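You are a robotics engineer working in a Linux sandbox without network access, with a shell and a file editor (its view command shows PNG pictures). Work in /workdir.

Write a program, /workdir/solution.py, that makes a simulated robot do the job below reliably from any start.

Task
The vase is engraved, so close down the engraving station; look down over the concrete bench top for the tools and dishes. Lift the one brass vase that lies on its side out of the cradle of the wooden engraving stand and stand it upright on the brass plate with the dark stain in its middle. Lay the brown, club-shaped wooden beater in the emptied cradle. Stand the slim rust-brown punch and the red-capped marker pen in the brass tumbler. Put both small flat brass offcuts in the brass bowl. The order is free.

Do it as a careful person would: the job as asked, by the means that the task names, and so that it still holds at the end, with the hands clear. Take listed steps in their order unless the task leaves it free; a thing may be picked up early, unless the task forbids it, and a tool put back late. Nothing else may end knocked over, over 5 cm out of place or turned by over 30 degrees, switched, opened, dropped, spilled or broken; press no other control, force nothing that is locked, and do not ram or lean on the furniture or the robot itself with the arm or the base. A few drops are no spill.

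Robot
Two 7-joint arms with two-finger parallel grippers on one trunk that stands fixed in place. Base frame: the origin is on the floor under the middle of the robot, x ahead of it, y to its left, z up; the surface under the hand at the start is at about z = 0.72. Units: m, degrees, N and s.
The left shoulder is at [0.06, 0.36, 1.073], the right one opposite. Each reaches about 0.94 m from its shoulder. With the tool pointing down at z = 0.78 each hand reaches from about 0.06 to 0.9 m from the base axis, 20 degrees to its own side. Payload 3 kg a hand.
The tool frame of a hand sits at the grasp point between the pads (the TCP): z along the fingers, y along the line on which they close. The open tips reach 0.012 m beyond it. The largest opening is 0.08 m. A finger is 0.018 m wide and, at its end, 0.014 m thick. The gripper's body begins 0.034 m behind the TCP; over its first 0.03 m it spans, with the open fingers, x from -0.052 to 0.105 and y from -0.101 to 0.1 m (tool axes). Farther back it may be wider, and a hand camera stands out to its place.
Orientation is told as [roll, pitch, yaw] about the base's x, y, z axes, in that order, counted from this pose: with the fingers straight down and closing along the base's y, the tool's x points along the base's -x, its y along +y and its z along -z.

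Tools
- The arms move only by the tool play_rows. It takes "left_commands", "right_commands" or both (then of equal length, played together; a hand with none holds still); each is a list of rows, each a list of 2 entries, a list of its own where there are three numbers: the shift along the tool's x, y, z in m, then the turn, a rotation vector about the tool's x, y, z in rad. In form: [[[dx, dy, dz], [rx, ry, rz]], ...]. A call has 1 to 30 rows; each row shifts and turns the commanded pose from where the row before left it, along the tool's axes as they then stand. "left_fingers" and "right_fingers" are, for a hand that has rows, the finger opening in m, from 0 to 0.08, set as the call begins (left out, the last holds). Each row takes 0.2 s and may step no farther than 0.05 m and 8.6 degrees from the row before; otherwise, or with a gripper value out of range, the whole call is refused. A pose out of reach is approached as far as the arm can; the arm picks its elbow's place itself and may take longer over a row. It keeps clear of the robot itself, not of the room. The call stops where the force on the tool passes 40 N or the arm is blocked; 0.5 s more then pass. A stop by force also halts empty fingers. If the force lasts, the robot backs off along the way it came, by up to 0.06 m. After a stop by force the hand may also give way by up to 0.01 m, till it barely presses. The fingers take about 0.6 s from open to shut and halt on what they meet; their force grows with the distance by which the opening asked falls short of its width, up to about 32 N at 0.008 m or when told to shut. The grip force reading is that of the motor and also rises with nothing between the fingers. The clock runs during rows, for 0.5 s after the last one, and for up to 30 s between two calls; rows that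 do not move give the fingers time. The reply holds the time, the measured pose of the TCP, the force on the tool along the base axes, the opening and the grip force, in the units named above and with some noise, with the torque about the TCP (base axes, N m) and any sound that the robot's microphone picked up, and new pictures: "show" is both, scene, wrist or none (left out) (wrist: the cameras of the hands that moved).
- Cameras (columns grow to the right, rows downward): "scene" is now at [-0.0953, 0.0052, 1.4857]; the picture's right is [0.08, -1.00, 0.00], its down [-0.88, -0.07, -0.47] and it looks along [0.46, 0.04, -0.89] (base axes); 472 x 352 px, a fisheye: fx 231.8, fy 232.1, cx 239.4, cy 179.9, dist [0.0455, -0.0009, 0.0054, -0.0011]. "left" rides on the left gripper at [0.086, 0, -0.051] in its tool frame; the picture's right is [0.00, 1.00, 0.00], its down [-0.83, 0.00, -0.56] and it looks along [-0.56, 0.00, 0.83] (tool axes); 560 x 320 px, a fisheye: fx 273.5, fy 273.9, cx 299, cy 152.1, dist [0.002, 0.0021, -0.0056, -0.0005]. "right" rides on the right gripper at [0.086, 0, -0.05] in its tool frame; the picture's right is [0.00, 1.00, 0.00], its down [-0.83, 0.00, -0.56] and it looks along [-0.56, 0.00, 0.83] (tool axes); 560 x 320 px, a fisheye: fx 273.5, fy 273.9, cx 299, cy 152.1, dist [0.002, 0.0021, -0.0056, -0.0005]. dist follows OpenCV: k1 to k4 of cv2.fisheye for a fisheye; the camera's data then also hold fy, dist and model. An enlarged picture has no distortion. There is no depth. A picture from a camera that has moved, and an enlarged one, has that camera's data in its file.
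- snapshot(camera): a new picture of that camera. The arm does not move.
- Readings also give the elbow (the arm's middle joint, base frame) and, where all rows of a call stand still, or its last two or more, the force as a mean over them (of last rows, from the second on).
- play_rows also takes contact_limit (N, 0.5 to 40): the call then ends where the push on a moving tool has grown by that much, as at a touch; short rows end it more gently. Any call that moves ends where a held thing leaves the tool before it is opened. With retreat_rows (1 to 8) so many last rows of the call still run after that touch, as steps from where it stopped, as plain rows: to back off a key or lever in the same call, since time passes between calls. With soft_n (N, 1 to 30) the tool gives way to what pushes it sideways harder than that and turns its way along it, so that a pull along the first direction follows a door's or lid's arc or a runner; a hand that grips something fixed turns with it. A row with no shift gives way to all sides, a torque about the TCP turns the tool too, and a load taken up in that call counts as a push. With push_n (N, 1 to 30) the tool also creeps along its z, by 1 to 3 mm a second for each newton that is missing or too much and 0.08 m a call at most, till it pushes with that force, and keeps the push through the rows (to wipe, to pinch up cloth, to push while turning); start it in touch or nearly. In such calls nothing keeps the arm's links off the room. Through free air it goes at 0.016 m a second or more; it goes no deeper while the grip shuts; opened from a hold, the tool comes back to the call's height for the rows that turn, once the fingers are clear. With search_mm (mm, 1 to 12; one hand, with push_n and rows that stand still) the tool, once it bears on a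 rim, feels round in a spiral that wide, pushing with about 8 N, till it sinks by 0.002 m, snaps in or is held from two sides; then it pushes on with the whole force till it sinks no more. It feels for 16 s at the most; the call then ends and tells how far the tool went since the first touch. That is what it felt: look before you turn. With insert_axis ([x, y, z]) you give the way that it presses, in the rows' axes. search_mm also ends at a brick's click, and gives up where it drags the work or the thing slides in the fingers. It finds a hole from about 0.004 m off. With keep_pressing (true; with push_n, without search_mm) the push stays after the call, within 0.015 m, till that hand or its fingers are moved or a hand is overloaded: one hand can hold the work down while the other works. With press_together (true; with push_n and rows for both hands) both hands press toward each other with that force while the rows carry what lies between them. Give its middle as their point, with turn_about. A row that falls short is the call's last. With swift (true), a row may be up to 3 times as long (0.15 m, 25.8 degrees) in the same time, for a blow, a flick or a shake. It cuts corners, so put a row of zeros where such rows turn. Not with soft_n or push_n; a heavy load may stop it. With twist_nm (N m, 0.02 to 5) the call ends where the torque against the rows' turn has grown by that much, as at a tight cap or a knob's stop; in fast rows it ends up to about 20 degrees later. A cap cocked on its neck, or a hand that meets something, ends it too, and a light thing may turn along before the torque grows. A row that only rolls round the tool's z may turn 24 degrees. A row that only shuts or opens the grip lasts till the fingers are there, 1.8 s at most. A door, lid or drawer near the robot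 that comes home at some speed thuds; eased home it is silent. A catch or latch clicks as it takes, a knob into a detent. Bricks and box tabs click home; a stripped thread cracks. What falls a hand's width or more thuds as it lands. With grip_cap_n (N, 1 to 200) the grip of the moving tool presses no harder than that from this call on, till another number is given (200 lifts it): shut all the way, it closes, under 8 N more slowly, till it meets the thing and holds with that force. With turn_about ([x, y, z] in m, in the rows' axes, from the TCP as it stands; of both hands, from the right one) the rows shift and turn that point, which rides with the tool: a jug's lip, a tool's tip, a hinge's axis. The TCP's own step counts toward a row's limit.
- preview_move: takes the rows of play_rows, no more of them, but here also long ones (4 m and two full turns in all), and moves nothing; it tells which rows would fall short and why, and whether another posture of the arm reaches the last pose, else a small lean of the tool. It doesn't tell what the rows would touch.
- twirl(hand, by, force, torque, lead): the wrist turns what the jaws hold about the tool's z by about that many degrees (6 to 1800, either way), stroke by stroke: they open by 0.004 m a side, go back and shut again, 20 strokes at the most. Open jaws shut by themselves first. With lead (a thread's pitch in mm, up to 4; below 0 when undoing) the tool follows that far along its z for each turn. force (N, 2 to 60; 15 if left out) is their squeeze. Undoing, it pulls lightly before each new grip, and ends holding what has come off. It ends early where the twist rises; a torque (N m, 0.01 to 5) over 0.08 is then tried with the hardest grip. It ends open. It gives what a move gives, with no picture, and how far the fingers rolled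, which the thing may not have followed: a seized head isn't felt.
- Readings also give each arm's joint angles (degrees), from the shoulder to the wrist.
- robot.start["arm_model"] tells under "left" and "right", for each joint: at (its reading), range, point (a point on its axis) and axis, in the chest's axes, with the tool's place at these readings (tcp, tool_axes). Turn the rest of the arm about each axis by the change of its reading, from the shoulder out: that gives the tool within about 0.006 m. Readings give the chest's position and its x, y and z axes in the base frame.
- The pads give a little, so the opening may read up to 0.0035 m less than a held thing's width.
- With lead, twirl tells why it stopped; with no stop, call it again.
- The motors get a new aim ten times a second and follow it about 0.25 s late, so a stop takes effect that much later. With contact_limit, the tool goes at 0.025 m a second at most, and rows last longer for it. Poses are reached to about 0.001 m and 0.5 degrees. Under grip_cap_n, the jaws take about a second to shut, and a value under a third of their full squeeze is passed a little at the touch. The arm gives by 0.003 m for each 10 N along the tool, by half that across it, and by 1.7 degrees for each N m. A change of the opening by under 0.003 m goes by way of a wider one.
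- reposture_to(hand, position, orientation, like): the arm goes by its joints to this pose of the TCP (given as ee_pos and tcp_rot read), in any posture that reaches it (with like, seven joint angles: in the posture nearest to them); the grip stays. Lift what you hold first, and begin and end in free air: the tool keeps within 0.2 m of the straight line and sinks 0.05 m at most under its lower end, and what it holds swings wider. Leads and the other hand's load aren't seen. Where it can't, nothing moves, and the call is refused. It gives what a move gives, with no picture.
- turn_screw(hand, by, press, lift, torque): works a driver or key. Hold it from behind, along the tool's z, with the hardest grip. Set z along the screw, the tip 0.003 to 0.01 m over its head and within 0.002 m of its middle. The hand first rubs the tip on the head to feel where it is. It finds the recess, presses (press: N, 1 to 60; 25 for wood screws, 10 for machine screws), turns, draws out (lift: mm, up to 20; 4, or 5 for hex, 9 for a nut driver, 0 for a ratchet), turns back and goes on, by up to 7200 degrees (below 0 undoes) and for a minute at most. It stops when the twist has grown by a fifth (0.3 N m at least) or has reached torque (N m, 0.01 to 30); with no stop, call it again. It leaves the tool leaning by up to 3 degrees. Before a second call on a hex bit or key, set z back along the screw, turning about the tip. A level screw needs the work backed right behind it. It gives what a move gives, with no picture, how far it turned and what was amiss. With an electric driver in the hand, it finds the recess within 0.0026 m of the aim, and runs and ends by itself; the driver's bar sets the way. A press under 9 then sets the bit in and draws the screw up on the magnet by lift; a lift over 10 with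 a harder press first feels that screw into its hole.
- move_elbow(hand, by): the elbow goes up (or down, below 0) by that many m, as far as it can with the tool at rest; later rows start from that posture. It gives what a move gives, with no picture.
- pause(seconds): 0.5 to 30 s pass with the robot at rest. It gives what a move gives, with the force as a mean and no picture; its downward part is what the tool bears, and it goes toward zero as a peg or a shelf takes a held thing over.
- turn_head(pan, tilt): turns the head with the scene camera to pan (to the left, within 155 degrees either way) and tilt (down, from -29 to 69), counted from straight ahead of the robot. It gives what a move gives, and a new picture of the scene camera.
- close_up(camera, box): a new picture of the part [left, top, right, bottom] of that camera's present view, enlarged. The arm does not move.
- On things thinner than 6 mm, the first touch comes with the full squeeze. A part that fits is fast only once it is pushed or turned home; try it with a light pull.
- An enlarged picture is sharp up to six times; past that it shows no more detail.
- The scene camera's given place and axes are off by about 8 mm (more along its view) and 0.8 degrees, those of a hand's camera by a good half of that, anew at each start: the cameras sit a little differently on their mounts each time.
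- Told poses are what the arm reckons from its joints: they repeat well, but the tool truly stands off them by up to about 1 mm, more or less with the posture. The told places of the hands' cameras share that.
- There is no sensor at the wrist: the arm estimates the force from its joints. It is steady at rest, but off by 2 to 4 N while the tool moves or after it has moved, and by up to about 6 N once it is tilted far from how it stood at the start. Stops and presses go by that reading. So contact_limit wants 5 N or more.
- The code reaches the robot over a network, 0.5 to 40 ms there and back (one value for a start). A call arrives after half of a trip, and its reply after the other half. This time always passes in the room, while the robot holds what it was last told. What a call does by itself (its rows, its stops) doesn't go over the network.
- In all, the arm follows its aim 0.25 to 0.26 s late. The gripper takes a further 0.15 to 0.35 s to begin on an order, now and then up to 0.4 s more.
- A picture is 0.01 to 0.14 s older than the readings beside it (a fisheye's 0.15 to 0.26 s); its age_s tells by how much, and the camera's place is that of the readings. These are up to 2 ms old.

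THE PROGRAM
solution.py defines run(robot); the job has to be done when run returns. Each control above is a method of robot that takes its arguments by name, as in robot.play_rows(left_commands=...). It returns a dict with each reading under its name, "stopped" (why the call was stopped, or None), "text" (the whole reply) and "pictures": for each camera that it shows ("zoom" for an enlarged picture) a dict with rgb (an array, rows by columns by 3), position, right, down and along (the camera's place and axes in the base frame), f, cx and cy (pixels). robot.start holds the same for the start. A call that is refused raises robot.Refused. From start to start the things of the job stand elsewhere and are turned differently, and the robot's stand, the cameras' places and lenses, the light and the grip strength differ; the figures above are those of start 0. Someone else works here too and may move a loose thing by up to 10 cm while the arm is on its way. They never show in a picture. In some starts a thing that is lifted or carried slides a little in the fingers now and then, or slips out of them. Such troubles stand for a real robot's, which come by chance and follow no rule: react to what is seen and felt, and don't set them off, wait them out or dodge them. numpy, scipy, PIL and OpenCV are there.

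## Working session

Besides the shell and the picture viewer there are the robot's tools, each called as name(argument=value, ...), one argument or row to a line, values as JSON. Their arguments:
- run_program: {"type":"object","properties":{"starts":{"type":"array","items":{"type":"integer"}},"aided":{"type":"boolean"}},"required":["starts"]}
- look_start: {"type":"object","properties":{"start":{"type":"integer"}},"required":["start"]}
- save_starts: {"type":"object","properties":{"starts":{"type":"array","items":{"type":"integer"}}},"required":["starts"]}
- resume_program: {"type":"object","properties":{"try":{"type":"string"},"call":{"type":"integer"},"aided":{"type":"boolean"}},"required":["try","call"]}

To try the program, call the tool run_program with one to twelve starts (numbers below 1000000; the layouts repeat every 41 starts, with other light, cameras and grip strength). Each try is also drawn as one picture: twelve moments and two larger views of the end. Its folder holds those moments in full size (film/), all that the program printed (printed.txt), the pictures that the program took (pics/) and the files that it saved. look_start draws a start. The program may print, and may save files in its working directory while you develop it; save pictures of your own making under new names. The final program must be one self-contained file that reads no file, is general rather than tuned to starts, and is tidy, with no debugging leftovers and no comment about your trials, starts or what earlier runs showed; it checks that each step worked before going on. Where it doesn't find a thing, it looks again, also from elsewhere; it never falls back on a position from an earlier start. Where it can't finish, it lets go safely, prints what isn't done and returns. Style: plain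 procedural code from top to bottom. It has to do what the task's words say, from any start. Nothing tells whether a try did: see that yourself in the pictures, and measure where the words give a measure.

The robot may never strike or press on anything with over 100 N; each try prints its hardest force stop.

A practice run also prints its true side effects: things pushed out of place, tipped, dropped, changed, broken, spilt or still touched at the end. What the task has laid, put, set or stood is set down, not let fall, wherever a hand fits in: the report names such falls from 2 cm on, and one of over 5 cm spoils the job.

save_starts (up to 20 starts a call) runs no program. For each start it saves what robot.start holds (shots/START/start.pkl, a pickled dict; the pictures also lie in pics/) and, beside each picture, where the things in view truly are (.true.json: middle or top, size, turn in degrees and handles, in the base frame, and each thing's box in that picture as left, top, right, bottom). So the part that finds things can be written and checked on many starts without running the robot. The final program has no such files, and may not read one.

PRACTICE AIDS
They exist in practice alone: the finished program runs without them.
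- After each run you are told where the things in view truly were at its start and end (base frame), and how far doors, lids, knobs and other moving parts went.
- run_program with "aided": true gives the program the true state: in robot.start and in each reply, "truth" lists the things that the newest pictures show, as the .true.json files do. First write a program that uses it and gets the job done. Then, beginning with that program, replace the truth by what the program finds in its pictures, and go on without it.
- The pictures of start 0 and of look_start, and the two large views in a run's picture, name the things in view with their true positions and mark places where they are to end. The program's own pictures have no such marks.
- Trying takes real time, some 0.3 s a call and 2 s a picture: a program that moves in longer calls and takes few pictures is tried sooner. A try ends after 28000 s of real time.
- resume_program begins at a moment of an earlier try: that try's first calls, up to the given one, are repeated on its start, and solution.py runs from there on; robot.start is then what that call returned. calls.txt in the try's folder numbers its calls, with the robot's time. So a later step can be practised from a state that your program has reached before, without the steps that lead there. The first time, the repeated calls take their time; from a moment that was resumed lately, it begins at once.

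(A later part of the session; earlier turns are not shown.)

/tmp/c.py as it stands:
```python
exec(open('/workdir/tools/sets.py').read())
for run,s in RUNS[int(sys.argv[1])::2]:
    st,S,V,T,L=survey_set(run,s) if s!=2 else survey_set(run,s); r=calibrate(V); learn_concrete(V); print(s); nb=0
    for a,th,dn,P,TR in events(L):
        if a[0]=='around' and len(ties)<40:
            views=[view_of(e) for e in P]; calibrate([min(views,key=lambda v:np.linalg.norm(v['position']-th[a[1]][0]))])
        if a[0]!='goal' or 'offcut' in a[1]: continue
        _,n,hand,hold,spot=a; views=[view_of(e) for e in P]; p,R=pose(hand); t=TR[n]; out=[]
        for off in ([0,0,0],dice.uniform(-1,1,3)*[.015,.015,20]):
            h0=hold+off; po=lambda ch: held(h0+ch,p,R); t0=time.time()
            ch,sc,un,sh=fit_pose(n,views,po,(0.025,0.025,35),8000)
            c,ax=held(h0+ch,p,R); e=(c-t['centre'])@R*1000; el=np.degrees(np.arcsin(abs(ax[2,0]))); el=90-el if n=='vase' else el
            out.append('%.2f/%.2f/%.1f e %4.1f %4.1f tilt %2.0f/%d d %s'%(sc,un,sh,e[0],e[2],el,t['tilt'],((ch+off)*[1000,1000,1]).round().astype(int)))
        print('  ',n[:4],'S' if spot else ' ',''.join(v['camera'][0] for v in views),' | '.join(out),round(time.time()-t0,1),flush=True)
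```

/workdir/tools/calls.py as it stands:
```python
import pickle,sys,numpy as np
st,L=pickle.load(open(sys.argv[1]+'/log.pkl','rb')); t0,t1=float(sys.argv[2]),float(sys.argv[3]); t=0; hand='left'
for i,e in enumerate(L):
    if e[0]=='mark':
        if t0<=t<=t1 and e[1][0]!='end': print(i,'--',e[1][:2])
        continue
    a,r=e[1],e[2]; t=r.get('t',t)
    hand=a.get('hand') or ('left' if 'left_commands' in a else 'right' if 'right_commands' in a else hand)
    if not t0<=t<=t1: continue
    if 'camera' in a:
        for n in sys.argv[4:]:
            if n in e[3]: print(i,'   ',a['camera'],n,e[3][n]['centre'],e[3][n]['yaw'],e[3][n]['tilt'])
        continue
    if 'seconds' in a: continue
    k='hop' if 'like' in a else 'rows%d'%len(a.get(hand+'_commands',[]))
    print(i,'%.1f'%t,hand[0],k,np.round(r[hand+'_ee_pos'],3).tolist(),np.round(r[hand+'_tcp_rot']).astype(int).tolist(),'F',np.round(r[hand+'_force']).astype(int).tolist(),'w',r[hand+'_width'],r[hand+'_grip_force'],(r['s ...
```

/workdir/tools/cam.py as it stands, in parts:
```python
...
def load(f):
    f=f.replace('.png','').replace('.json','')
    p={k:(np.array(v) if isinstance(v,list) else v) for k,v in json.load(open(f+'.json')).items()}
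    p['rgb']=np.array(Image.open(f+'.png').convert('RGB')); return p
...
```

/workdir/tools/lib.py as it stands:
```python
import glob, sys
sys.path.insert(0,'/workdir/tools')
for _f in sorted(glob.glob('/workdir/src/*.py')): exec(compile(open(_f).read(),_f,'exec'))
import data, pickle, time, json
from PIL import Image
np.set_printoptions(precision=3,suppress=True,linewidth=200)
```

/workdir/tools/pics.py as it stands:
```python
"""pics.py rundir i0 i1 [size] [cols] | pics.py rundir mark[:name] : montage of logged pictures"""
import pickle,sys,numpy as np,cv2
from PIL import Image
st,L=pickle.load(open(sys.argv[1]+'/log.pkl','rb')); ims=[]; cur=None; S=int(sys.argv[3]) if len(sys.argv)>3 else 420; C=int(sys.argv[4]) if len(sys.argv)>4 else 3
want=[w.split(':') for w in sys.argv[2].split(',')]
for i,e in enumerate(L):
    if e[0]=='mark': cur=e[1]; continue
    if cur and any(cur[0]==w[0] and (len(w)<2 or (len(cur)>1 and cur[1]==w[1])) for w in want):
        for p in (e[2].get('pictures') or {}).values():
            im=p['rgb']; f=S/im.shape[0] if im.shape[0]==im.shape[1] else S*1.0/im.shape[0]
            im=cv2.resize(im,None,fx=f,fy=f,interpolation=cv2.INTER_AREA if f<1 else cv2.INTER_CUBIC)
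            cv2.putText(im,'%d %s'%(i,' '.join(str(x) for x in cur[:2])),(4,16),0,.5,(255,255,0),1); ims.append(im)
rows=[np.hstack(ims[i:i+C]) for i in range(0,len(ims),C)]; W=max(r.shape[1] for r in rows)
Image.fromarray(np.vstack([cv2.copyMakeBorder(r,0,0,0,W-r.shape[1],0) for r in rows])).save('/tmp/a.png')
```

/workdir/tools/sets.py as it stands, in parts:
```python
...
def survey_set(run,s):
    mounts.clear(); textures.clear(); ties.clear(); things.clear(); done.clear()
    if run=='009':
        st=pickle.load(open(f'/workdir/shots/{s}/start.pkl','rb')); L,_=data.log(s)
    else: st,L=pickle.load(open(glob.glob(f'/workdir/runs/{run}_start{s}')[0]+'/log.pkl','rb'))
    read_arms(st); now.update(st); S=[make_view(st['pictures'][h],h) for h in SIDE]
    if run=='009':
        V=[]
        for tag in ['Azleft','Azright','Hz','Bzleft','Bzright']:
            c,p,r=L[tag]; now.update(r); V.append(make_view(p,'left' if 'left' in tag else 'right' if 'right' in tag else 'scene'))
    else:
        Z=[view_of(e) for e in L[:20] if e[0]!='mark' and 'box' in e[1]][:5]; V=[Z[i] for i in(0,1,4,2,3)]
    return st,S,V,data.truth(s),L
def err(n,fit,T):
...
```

```bash
cd /workdir && python3 - <<'E'
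s=open('tools/sets.py').read()
s=s.replace("    else:\n        Z=[view_of","""    else:
        acc={}
        for e in L:
            if e[0]!='mark': acc.update({k:v for k,v in e[2].items() if k!='pictures'}); e[2].update(acc)
        Z=[view_of""")
open('tools/sets.py','w').write(s)
E
export OMP_NUM_THREADS=1 OPENBLAS_NUM_THREADS=1; python3 /tmp/c.py 0 > /tmp/f0 2>&1 & python3 /tmp/c.py 1 > /tmp/f1 2>&1; wait; cat /tmp/f0 /tmp/f1
```

```text
2
   punc   slr 0.46/0.45/0.8 e  1.3 -0.2 tilt 80/10 d [ 1 -1  0] | 0.49/0.02/0.8 e  1.2 -0.1 tilt 80/10 d [1 0 0] 0.8
   pen   slr 0.64/0.62/1.2 e -0.2  1.0 tilt 90/91 d [ 0  2 -1] | 0.64/0.32/1.2 e -0.3  1.5 tilt 90/91 d [ 0  2 -1] 0.8
   vase   slr 0.52/0.37/1.4 e  1.0 -0.9 tilt  4/4 d [ 4  7 -4] | 0.53/0.22/1.4 e  1.2 -1.7 tilt  4/4 d [ 4  6 -4] 0.8
   beat   slr 0.73/0.72/1.1 e  1.9 -0.3 tilt  6/6 d [1 1 0] | 0.73/0.24/1.1 e  1.9 -0.3 tilt  6/6 d [1 1 0] 0.7
0
   punc S slr 0.67/0.65/1.0 e  1.5 -2.7 tilt  4/90 d [ 0 -3  4] | 0.68/0.54/0.9 e  3.3 -11.2 tilt 13/90 d [  2 -11  13] 0.8
   punc   slr 0.66/0.65/2.0 e -3.7  0.4 tilt 77/13 d [-4  1  0] | 0.66/0.51/2.0 e -3.7  0.4 tilt 77/13 d [-4  1  0] 0.8
   pen S slr 0.67/0.67/1.2 e -0.1  2.1 tilt  2/2 d [-1  2 -2] | 0.68/0.27/1.2 e -0.1  2.1 tilt  2/2 d [-1  2 -2] 0.9
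   pen   slr 0.61/0.60/1.7 e -0.3  0.5 tilt 82/97 d [ 1  1 -1] | 0.61/0.37/1.7 e -0.2  0.4 tilt 82/97 d [ 1  1 -1] 0.9
   vase   slr 0.46/0.43/1.5 e  4.2  0.7 tilt  2/1 d [ 4 -2  2] | 0.46/0.38/1.5 e  4.1  0.7 tilt  2/1 d [ 4 -2  2] 0.8
   beat S slr 0.59/0.58/1.6 e -1.5 -0.6 tilt  0/0 d [-2 -2  0] | 0.59/0.26/1.6 e -1.5 -0.7 tilt  0/0 d [-2 -2  0] 0.7
   beat   slr 0.64/0.57/0.7 e -3.5 -5.4 tilt  3/8 d [-4 -6  5] | 0.63/0.34/0.6 e  2.2 -8.8 tilt  0/8 d [ 1 -9  8] 0.7
12
   punc   slr 0.52/0.46/0.9 e -12.6 -11.8 tilt 81/9 d [-14 -10  -4] | 0.52/0.35/0.9 e -12.7 -11.8 tilt 81/9 d [-14 -10  -4] 0.8
   pen   slr 0.47/0.46/1.2 e  0.8 -1.6 tilt 83/97 d [ 0 -2  0] | 0.46/0.24/1.2 e  0.7 -1.6 tilt 83/97 d [ 0 -2  0] 1.0
   vase S slr 0.68/0.65/1.2 e -2.1  1.1 tilt 89/88 d [-4  4 -1] | 0.68/0.27/1.2 e -2.4  1.2 tilt 90/88 d [-5  4 -1] 0.8
27
   punc S slr 0.68/0.48/1.4 e -1.6  2.0 tilt  6/98 d [ 1  4 -6] | 0.70/0.13/1.4 e -1.6  2.0 tilt  6/98 d [ 1  4 -6] 0.8
   punc   slr 0.64/0.64/1.9 e  0.3  1.3 tilt 77/13 d [1 1 0] | 0.64/0.18/1.9 e  0.1  1.4 tilt 77/13 d [0 1 0] 0.9
   pen S slr 0.69/0.62/0.8 e  9.5 -15.8 tilt 25/36 d [  9 -13 -25] | 0.69/0.37/0.8 e  9.6 -15.8 tilt 25/36 d [  9 -13 -25] 1.0
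   pen   slr 0.59/0.59/1.6 e  1.9  0.0 tilt 83/96 d [2 1 0] | 0.59/0.17/1.6 e  2.5  0.2 tilt 83/96 d [3 1 0] 1.0
   vase   slr 0.51/0.25/1.0 e  4.2  3.5 tilt  6/6 d [-4 12 -6] | 0.50/0.23/1.0 e  4.5  3.1 tilt  6/6 d [-4 12 -6] 0.7
   beat S slr 0.76/0.75/0.8 e -2.1 -2.7 tilt  0/0 d [-3 -2  0] | 0.76/0.23/0.8 e -0.8 -4.9 tilt  2/0 d [-1 -4 -1] 0.8
0
   punc S slr 0.69/0.69/1.0 e  2.5 -3.8 tilt  4/90 d [ 1 -4  4] | 0.69/0.45/1.0 e  2.6 -3.7 tilt  4/90 d [ 1 -4  4] 0.8
6
   punc S slr 0.79/0.79/1.6 e -1.9  0.9 tilt  1/90 d [-2  1  1] | 0.79/0.57/1.6 e -1.8  1.0 tilt  1/90 d [-2  1  1] 0.9
   punc   slr 0.74/0.73/1.9 e -7.7 -1.7 tilt 77/12 d [-7 -2  0] | 0.73/0.47/1.9 e -7.6 -1.7 tilt 77/12 d [-7 -2  0] 0.9
   pen S slr 0.68/0.67/0.8 e  6.8 -17.2 tilt 21/3 d [  7 -17 -21] | 0.66/0.37/1.3 e -1.7 -0.4 tilt  0/3 d [-2 -1  0] 1.0
   pen   slr 0.61/0.60/1.6 e -4.4 -0.2 tilt 83/97 d [-3 -1  0] | 0.60/0.29/1.6 e -4.6 -0.4 tilt 83/97 d [-4 -1  0] 1.0
   vase   slr 0.54/0.52/0.9 e -1.6 -3.0 tilt  0/1 d [-3 -1  0] | 0.54/0.31/0.9 e -1.6 -3.0 tilt  0/1 d [-3 -1  0] 0.8
   beat   slr 0.68/0.62/0.6 e 23.5 -2.2 tilt  2/8 d [24 -2 10] | 0.66/0.45/0.5 e -20.7 -23.8 tilt  2/8 d [-20 -24   6] 0.8
19
   punc   slr 0.79/0.79/1.4 e  0.8 -1.3 tilt 75/13 d [ 1 -2  2] | 0.79/0.60/1.4 e  0.8 -1.3 tilt 75/13 d [ 1 -2  2] 0.9
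   pen   slr 0.65/0.64/1.8 e -0.5  0.4 tilt 83/97 d [-1  1  0] | 0.66/0.57/1.8 e -0.6  0.5 tilt 83/97 d [-1  1  0] 0.8
40
   pen   slr 0.45/0.44/1.7 e  0.7 -1.1 tilt 77/77 d [ 0 -2 -1] | 0.44/0.24/1.7 e  0.8 -1.1 tilt 77/77 d [ 0 -2 -1] 1.1
   punc S slr 0.67/0.67/1.1 e -1.4 -0.8 tilt  1/90 d [-1 -1  1] | 0.68/0.42/1.1 e -1.3 -1.3 tilt  1/90 d [-1 -2  1] 0.9
   vase   slr 0.49/0.48/1.3 e -3.1 -1.0 tilt  1/1 d [-2 -4 -1] | 0.49/0.39/1.3 e -3.0 -1.0 tilt  1/1 d [-2 -4 -1] 0.8
   punc   slr 0.74/0.72/1.4 e  3.5  0.7 tilt 84/7 d [4 0 0] | 0.73/0.56/1.4 e  3.4  0.8 tilt 85/7 d [4 0 1] 0.9
   beat   sl 0.54/0.48/0.6 e -8.2 -9.1 tilt  3/8 d [-8 -8  4] | 0.55/0.27/0.6 e -8.2 -9.2 tilt  3/8 d [-8 -8  4] 0.5
```

```bash
cd /workdir && python3 tools/pics.py runs/013_start6 "after:short offcut,after:pen,after:vase,after:beater" 300 6
```

```text
(no output)
```

View /tmp/a.png

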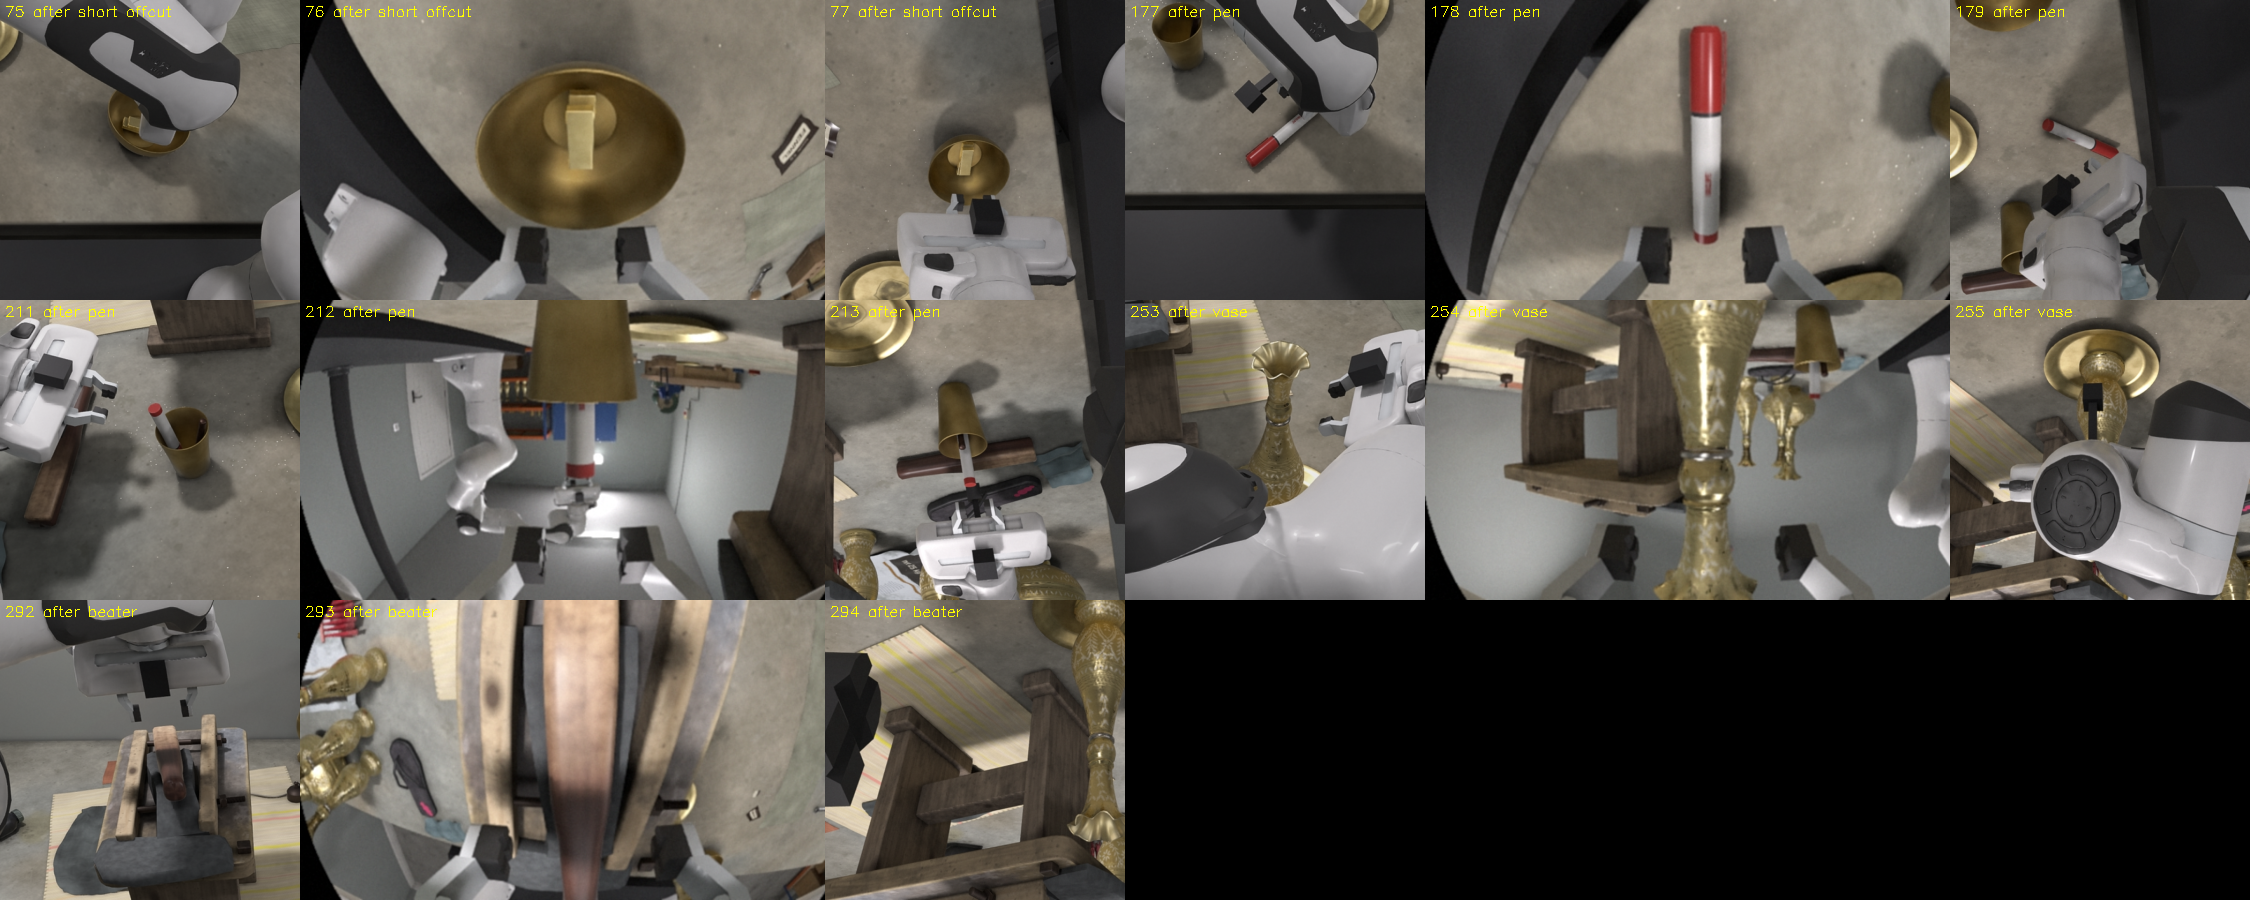

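```bash
cd /workdir && cat runs/013_start27/printed.txt | head -30; python3 tools/calls.py runs/013_start27 225 330 pen | cut -c1-150; python3 tools/calls.py runs/013_start27 370 415 vase | cut -c1-150
```

```text
36 hold long offcut left err [0.0, -0.0, 3.0] tilt 4 w 0.015
47 placed long offcut  d [-2.0, 0.0, -1.0] tilt 2
67 hold short offcut left err [-1.0, -0.0, 1.0] tilt 13 w 0.015
78 placed short offcut  d [1.0, -0.0, 7.0] tilt 2
112 REFUSED it found no way there; nothing moved left [-13.0, 9.0, 14.0, 158.0, -137.0, -19.0, 48.0] [0.0, 5.0, 12.0, 156.0, -92.0, -1.0, -26.0] [0.291, 0.246, 0.835] [0.404, 0.185, 0.849]
124 hold punch left err [2.0, -0.0, 2.0] tilt 98 w 0.008
136 placed punch spot d [0.0, -1.0, -10.0] tilt 89
136 MOVED punch [0.294, 0.109, 0.734] [0.294, 0.108, 0.724]
166 hold punch left err [1.0, -0.0, -0.0] tilt 13 w 0.009
180 placed punch  d [0.0, -1.0, -1.0] tilt 15
229 STOP stopped in row 2 (left hand): the held thing left the tool; the commanded pose is now the measured one
stopped in row 2 (left hand): the held thing left the tool; the commanded pose is now the measured one
278 STOP stopped in row 3 (left hand): the force on the tool passed its limit at 40 N (the readings are from after the stop); the
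291 hold pen left err [-1.0, 1.0, 2.0] tilt 36 w 0.016
306 placed pen spot d [1.0, 0.0, -3.0] tilt 36
332 hold pen left err [-0.0, 1.0, 1.0] tilt 96 w 0.016
346 placed pen  d [1.0, 1.0, -0.0] tilt 97
389 hold vase left err [-9.0, 0.0, 9.0] tilt 6 w 0.029
400 placed vase  d [-3.0, 28.0, -0.0] tilt 0
476 MOVED tumbler [0.394, 0.35, 0.815] [0.397, 0.286, 0.815]
476 hold beater left err [-0.0, 0.0, 1.0] tilt 0 w 0.037
484 placed beater spot d [2.0, -10.0, -18.0] tilt 0
484 MOVED beater [0.412, 0.178, 0.754] [0.414, 0.168, 0.736]
the hand did not get down to the beater
the hand did not get down to the beater
the hand did not get down to the beater
the hand did not get down to the beater
the hand did not get down to the beater
the hand did not get down to the beater
the hand did not get down to the beater
166 226.8 l rows6 [0.283, 0.43, 0.734] [0, 10, -174] F [2, 0, -1] w 0.0156 45.5 
167 228.2 l rows4 [0.282, 0.43, 0.75] [0, 10, -174] F [3, -1, 2] w 0.0 34.5 
168 228.9 l rows6 [0.282, 0.429, 0.752] [0, 10, -174] F [3, 0, -2] w 0.0 34.7 in row 2 (left hand): the held thing left the tool; 
169 231.1 l rows5 [0.282, 0.43, 0.75] [0, 10, -174] F [3, 1, -1] w 0.04 0.1 
170 233.6 l rows4 [0.274, 0.429, 0.8] [0, 10, -174] F [1, 0, 0] w 0.04 0.0 
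171 238.0 l rows7 [0.274, 0.429, 0.898] [0, 9, -174] F [1, 0, -1] w 0.04 0.1 
172 239.9 l hop [0.474, 0.589, 1.097] [-17, 58, -148] F [1, -4, -1] w 0.04 0.1 
173 241.6 l hop [0.404, 0.688, 1.265] [22, 49, -70] F [2, -2, 1] w 0.04 0.1 
174 243.3 l hop [0.331, 0.62, 1.248] [0, -3, -72] F [2, 1, -1] w 0.04 0.1 
175 -- ('again',)
177     scene pen [0.333, 0.429, 0.728] 6.0 36
178     left pen [0.333, 0.429, 0.728] 6.0 36
179     right pen [0.333, 0.429, 0.728] 6.0 36
181 263.9 l rows1 [0.331, 0.62, 1.248] [0, -3, -72] F [2, 1, 0] w 0.04 0.1 
182 266.0 l hop [0.495, 0.507, 1.166] [-20, -35, -18] F [1, -2, -1] w 0.04 0.1 
183 268.3 l hop [0.538, 0.5, 0.997] [-49, 17, 86] F [3, -1, -1] w 0.04 0.1 
184 270.0 l hop [0.407, 0.458, 0.867] [-9, 28, 161] F [2, -1, 0] w 0.04 0.1 
185 271.1 l hop [0.331, 0.429, 0.835] [0, 18, -174] F [4, -1, 1] w 0.04 0.1 
186 -- ('around', 'pen')
188     scene pen [0.333, 0.429, 0.728] 6.0 36
189     left pen [0.333, 0.429, 0.728] 6.0 36
190     right pen [0.333, 0.429, 0.728] 6.0 36
192 273.3 l rows2 [0.332, 0.429, 0.814] [0, 19, -174] F [2, -1, 1] w 0.04 0.1 
193 276.7 l rows5 [0.333, 0.429, 0.743] [0, 18, -174] F [2, 0, 2] w 0.04 0.1 
194 278.0 l rows3 [0.332, 0.429, 0.735] [0, 18, -174] F [1, -1, -2] w 0.04 0.0 in row 3 (left hand): the force on the tool passed i
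195 280.2 l rows6 [0.332, 0.429, 0.735] [0, 18, -174] F [0, -2, -2] w 0.0154 45.5 
196 281.3 l rows3 [0.331, 0.429, 0.749] [0, 18, -174] F [3, -1, -2] w 0.0154 44.9 
197 283.0 l rows6 [0.332, 0.429, 0.834] [0, 19, -174] F [1, -1, -2] w 0.0156 45.1 
198 286.1 l hop [0.445, 0.348, 0.851] [-15, 25, 112] F [1, 2, -2] w 0.0156 44.9 
199 288.8 l hop [0.372, 0.177, 0.886] [-13, 14, -1] F [3, 3, -1] w 0.0156 45.1 
200 290.2 l hop [0.307, 0.168, 0.877] [0, 19, -46] F [3, 2, -1] w 0.0156 45.0 
201 -- ('goal', 'pen')
203     scene pen [0.307, 0.169, 0.868] 135.0 36
204     left pen [0.307, 0.169, 0.868] 135.0 36
205     right pen [0.307, 0.169, 0.868] 135.0 36
207 292.2 l rows1 [0.307, 0.168, 0.876] [0, 19, -46] F [3, 1, 0] w 0.0156 44.6 
208 297.9 l rows9 [0.307, 0.168, 0.748] [0, 19, -46] F [2, 2, 1] w 0.0156 44.7 
209 300.9 l rows23 [0.308, 0.168, 0.738] [0, 19, -46] F [1, 2, 0] w 0.0156 45.2 in row 12 (left hand): the force on the tool changed
210 302.8 l rows5 [0.307, 0.168, 0.738] [0, 19, -45] F [2, 2, 1] w 0.0285 0.1 
211 304.7 l rows7 [0.323, 0.152, 0.804] [0, 19, -46] F [2, 0, 0] w 0.0285 0.0 
212 -- ('after', 'pen')
214     scene pen [0.308, 0.169, 0.728] 135.0 36
215     left pen [0.308, 0.169, 0.728] 135.0 36
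216     right pen [0.308, 0.169, 0.728] 135.0 36
218 310.0 l rows1 [0.323, 0.152, 0.804] [0, 19, -46] F [2, 2, 0] w 0.0396 0.1 
219 311.4 l hop [0.342, 0.134, 0.835] [0, 26, -45] F [2, 2, 0] w 0.0396 0.1 
220 -- ('around', 'pen')
222     scene pen [0.308, 0.169, 0.728] 135.0 36
223     left pen [0.308, 0.169, 0.728] 135.0 36
224     right pen [0.308, 0.169, 0.728] 135.0 36
226 313.6 l rows2 [0.343, 0.135, 0.815] [0, 26, -45] F [2, 1, 1] w 0.0396 0.0 
227 317.0 l rows5 [0.341, 0.134, 0.743] [0, 26, -45] F [1, 1, 2] w 0.0396 0.1 
228 318.1 l rows3 [0.343, 0.135, 0.735] [0, 27, -45] F [2, 3, 2] w 0.0396 0.1 
229 320.2 l rows6 [0.343, 0.135, 0.735] [0, 27, -45] F [2, 3, 2] w 0.0156 44.5 
230 321.4 l rows3 [0.343, 0.135, 0.75] [0, 26, -45] F [1, 0, -1] w 0.0156 44.8 
231 323.1 l rows6 [0.341, 0.135, 0.835] [0, 26, -45] F [1, 2, 0] w 0.0156 44.6 
232 325.8 l hop [0.29, 0.236, 0.875] [-32, 27, -69] F [1, 4, -2] w 0.0156 44.9 
233 327.3 l hop [0.334, 0.242, 0.938] [-44, -9, -62] F [2, 3, -2] w 0.0156 45.3 
234 329.4 l hop [0.362, 0.336, 0.972] [-41, -59, -63] F [2, 3, -3] w 0.0156 45.1 
269 373.7 l hop [0.521, -0.039, 1.069] [0, 5, -176] F [1, 0, -6] w 0.0311 45.6 
270 374.7 l hop [0.403, -0.125, 1.06] [0, -3, -176] F [3, 0, -6] w 0.0299 45.1 
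271 376.7 l hop [0.527, -0.154, 1.105] [1, -9, -117] F [1, 2, -6] w 0.0297 45.4 
272 378.2 l hop [0.602, -0.125, 1.099] [0, -1, -78] F [1, 1, -7] w 0.0297 45.0 
273 379.6 l hop [0.447, -0.192, 1.034] [0, 14, -56] F [2, 1, -3] w 0.0297 45.2 
274 381.9 l hop [0.344, -0.26, 1.214] [0, -3, -32] F [4, 0, -7] w 0.0297 45.2 
275 383.0 l hop [0.348, -0.251, 1.27] [0, -11, -16] F [1, 1, -7] w 0.0297 45.4 
276 385.3 l hop [0.519, -0.162, 1.2] [0, -28, 35] F [1, -1, -7] w 0.0294 45.4 
277 386.5 l hop [0.566, -0.06, 1.105] [0, -45, 64] F [0, -3, -6] w 0.0294 45.2 
278 387.8 l hop [0.531, 0.048, 0.974] [0, -58, 90] F [0, -2, -5] w 0.0294 44.7 
279 -- ('goal', 'vase')
281     scene vase [0.531, 0.066, 0.928] -168.0 6
282     left vase [0.531, 0.066, 0.928] -168.0 6
283     right vase [0.531, 0.066, 0.928] -168.0 6
285 389.8 l rows1 [0.532, 0.048, 0.973] [0, -58, 90] F [1, 1, -4] w 0.0294 45.0 
286 391.8 l rows3 [0.533, 0.048, 0.936] [0, -59, 91] F [2, 0, -3] w 0.0294 44.9 
287 394.7 l rows23 [0.533, 0.048, 0.924] [0, -59, 91] F [0, 0, -3] w 0.0294 44.4 in row 12 (left hand): the force on the tool changed
288 396.6 l rows5 [0.532, 0.048, 0.924] [0, -59, 90] F [0, -2, 3] w 0.0575 0.0 
289 398.8 l rows8 [0.532, -0.012, 0.961] [0, -59, 90] F [1, -2, 0] w 0.0575 0.1 
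290 -- ('after', 'vase')
292     scene vase [0.53, 0.082, 0.875] -167.0 0
293     left vase [0.53, 0.082, 0.875] -167.0 0
294     right vase [0.53, 0.082, 0.875] -167.0 0
```

```bash
cd /workdir && python3 tools/calls.py runs/013_start27 355 375 vase | cut -c1-150; python3 - <<'E'
import pickle
for r in ['012_start2','013_start0','013_start6','013_start40','013_start12']:
    st,L=pickle.load(open(f'runs/{r}/log.pkl','rb')); on=False; out=[]
    for e in L:
        if e[0]=='mark':
            if e[1][0]=='around' and e[1][1]=='vase': on=True; out.append('|')
            if e[1][0] in('after','again'): on=False
        elif on and 'left_width' in e[2]:
            h='left' if 'left_commands' in e[1] or e[1].get('hand')=='left' else 'right' if 'right_commands' in e[1] or e[1].get('hand')=='right' else None
            if h and e[2][h+'_grip_force']>5: out.append('%.1f/%.0f@%.2f'%(e[2][h+'_width']*1000,e[2][h+'_grip_force'],e[2][h+'_ee_pos'][2]))
    print(r,*out)
E
```

```text
256 356.5 l hop [0.522, 0.498, 1.18] [-10, 17, -144] F [2, -1, 0] w 0.0598 0.1 
257 358.1 l hop [0.737, 0.299, 1.152] [0, 28, -167] F [0, 0, -2] w 0.0598 0.0 
258 -- ('around', 'vase')
260     scene vase [0.777, 0.31, 1.067] -77.0 91
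261     left vase [0.777, 0.31, 1.067] -77.0 91
263 360.2 l rows2 [0.735, 0.301, 1.135] [0, 28, -167] F [2, -2, 1] w 0.0598 0.1 
264 362.9 l rows4 [0.736, 0.301, 1.079] [0, 28, -167] F [2, -2, 0] w 0.0598 0.1 
265 364.1 l rows3 [0.736, 0.301, 1.071] [0, 28, -166] F [2, -2, 2] w 0.0598 0.0 
266 366.2 l rows6 [0.736, 0.301, 1.071] [0, 28, -166] F [2, 0, 2] w 0.0338 45.3 
267 367.3 l rows3 [0.736, 0.3, 1.084] [0, 27, -167] F [2, -2, -8] w 0.0327 44.9 
268 368.9 l rows5 [0.735, 0.3, 1.152] [0, 29, -167] F [3, -1, -7] w 0.0324 44.5 
269 373.7 l hop [0.521, -0.039, 1.069] [0, 5, -176] F [1, 0, -6] w 0.0311 45.6 
270 374.7 l hop [0.403, -0.125, 1.06] [0, -3, -176] F [3, 0, -6] w 0.0299 45.1 
012_start2 | 34.0/31@1.07 33.8/30@1.08 33.7/30@1.15 33.5/30@1.13 31.4/31@1.04 31.4/31@1.09 31.4/31@0.97 31.4/31@0.97 31.4/31@0.93 31.4/31@0.92
013_start0 | 33.8/32@1.07 33.8/31@1.09 33.5/31@1.15 33.5/30@1.27 33.1/30@1.15 32.0/27@1.10 31.7/32@1.08 31.7/32@0.97 31.7/32@0.97 31.7/32@0.94 31.7/32@0.92
013_start6 | 34.0/30@1.07 33.7/30@1.08 33.3/30@1.15 31.4/30@1.25 31.4/30@1.26 31.4/30@1.19 31.4/30@1.28 31.4/30@1.31 31.4/30@1.24 31.4/29@1.08 31.4/30@0.97 31.4/30@0.97 31.4/30@0.94 31.4/30@0.92
013_start40 | 32.3/37@1.07 31.7/35@1.08 31.7/35@1.15 31.4/33@1.22 31.4/34@1.25 31.4/34@1.05 31.4/34@0.97 31.4/33@0.97 31.4/33@0.94 31.4/34@0.92
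013_start12 | 33.4/27@1.07 31.5/27@1.08 31.5/28@1.15 31.3/27@1.00 31.3/26@0.88 31.3/26@0.88 31.3/26@0.82 31.3/27@0.82 31.3/26@0.78 31.3/26@0.77 | 33.4/26@0.76 31.7/22@0.78 31.5/22@0.84 31.5/21@0.87 31.5/22@0.91 0.0/18@0.89
```

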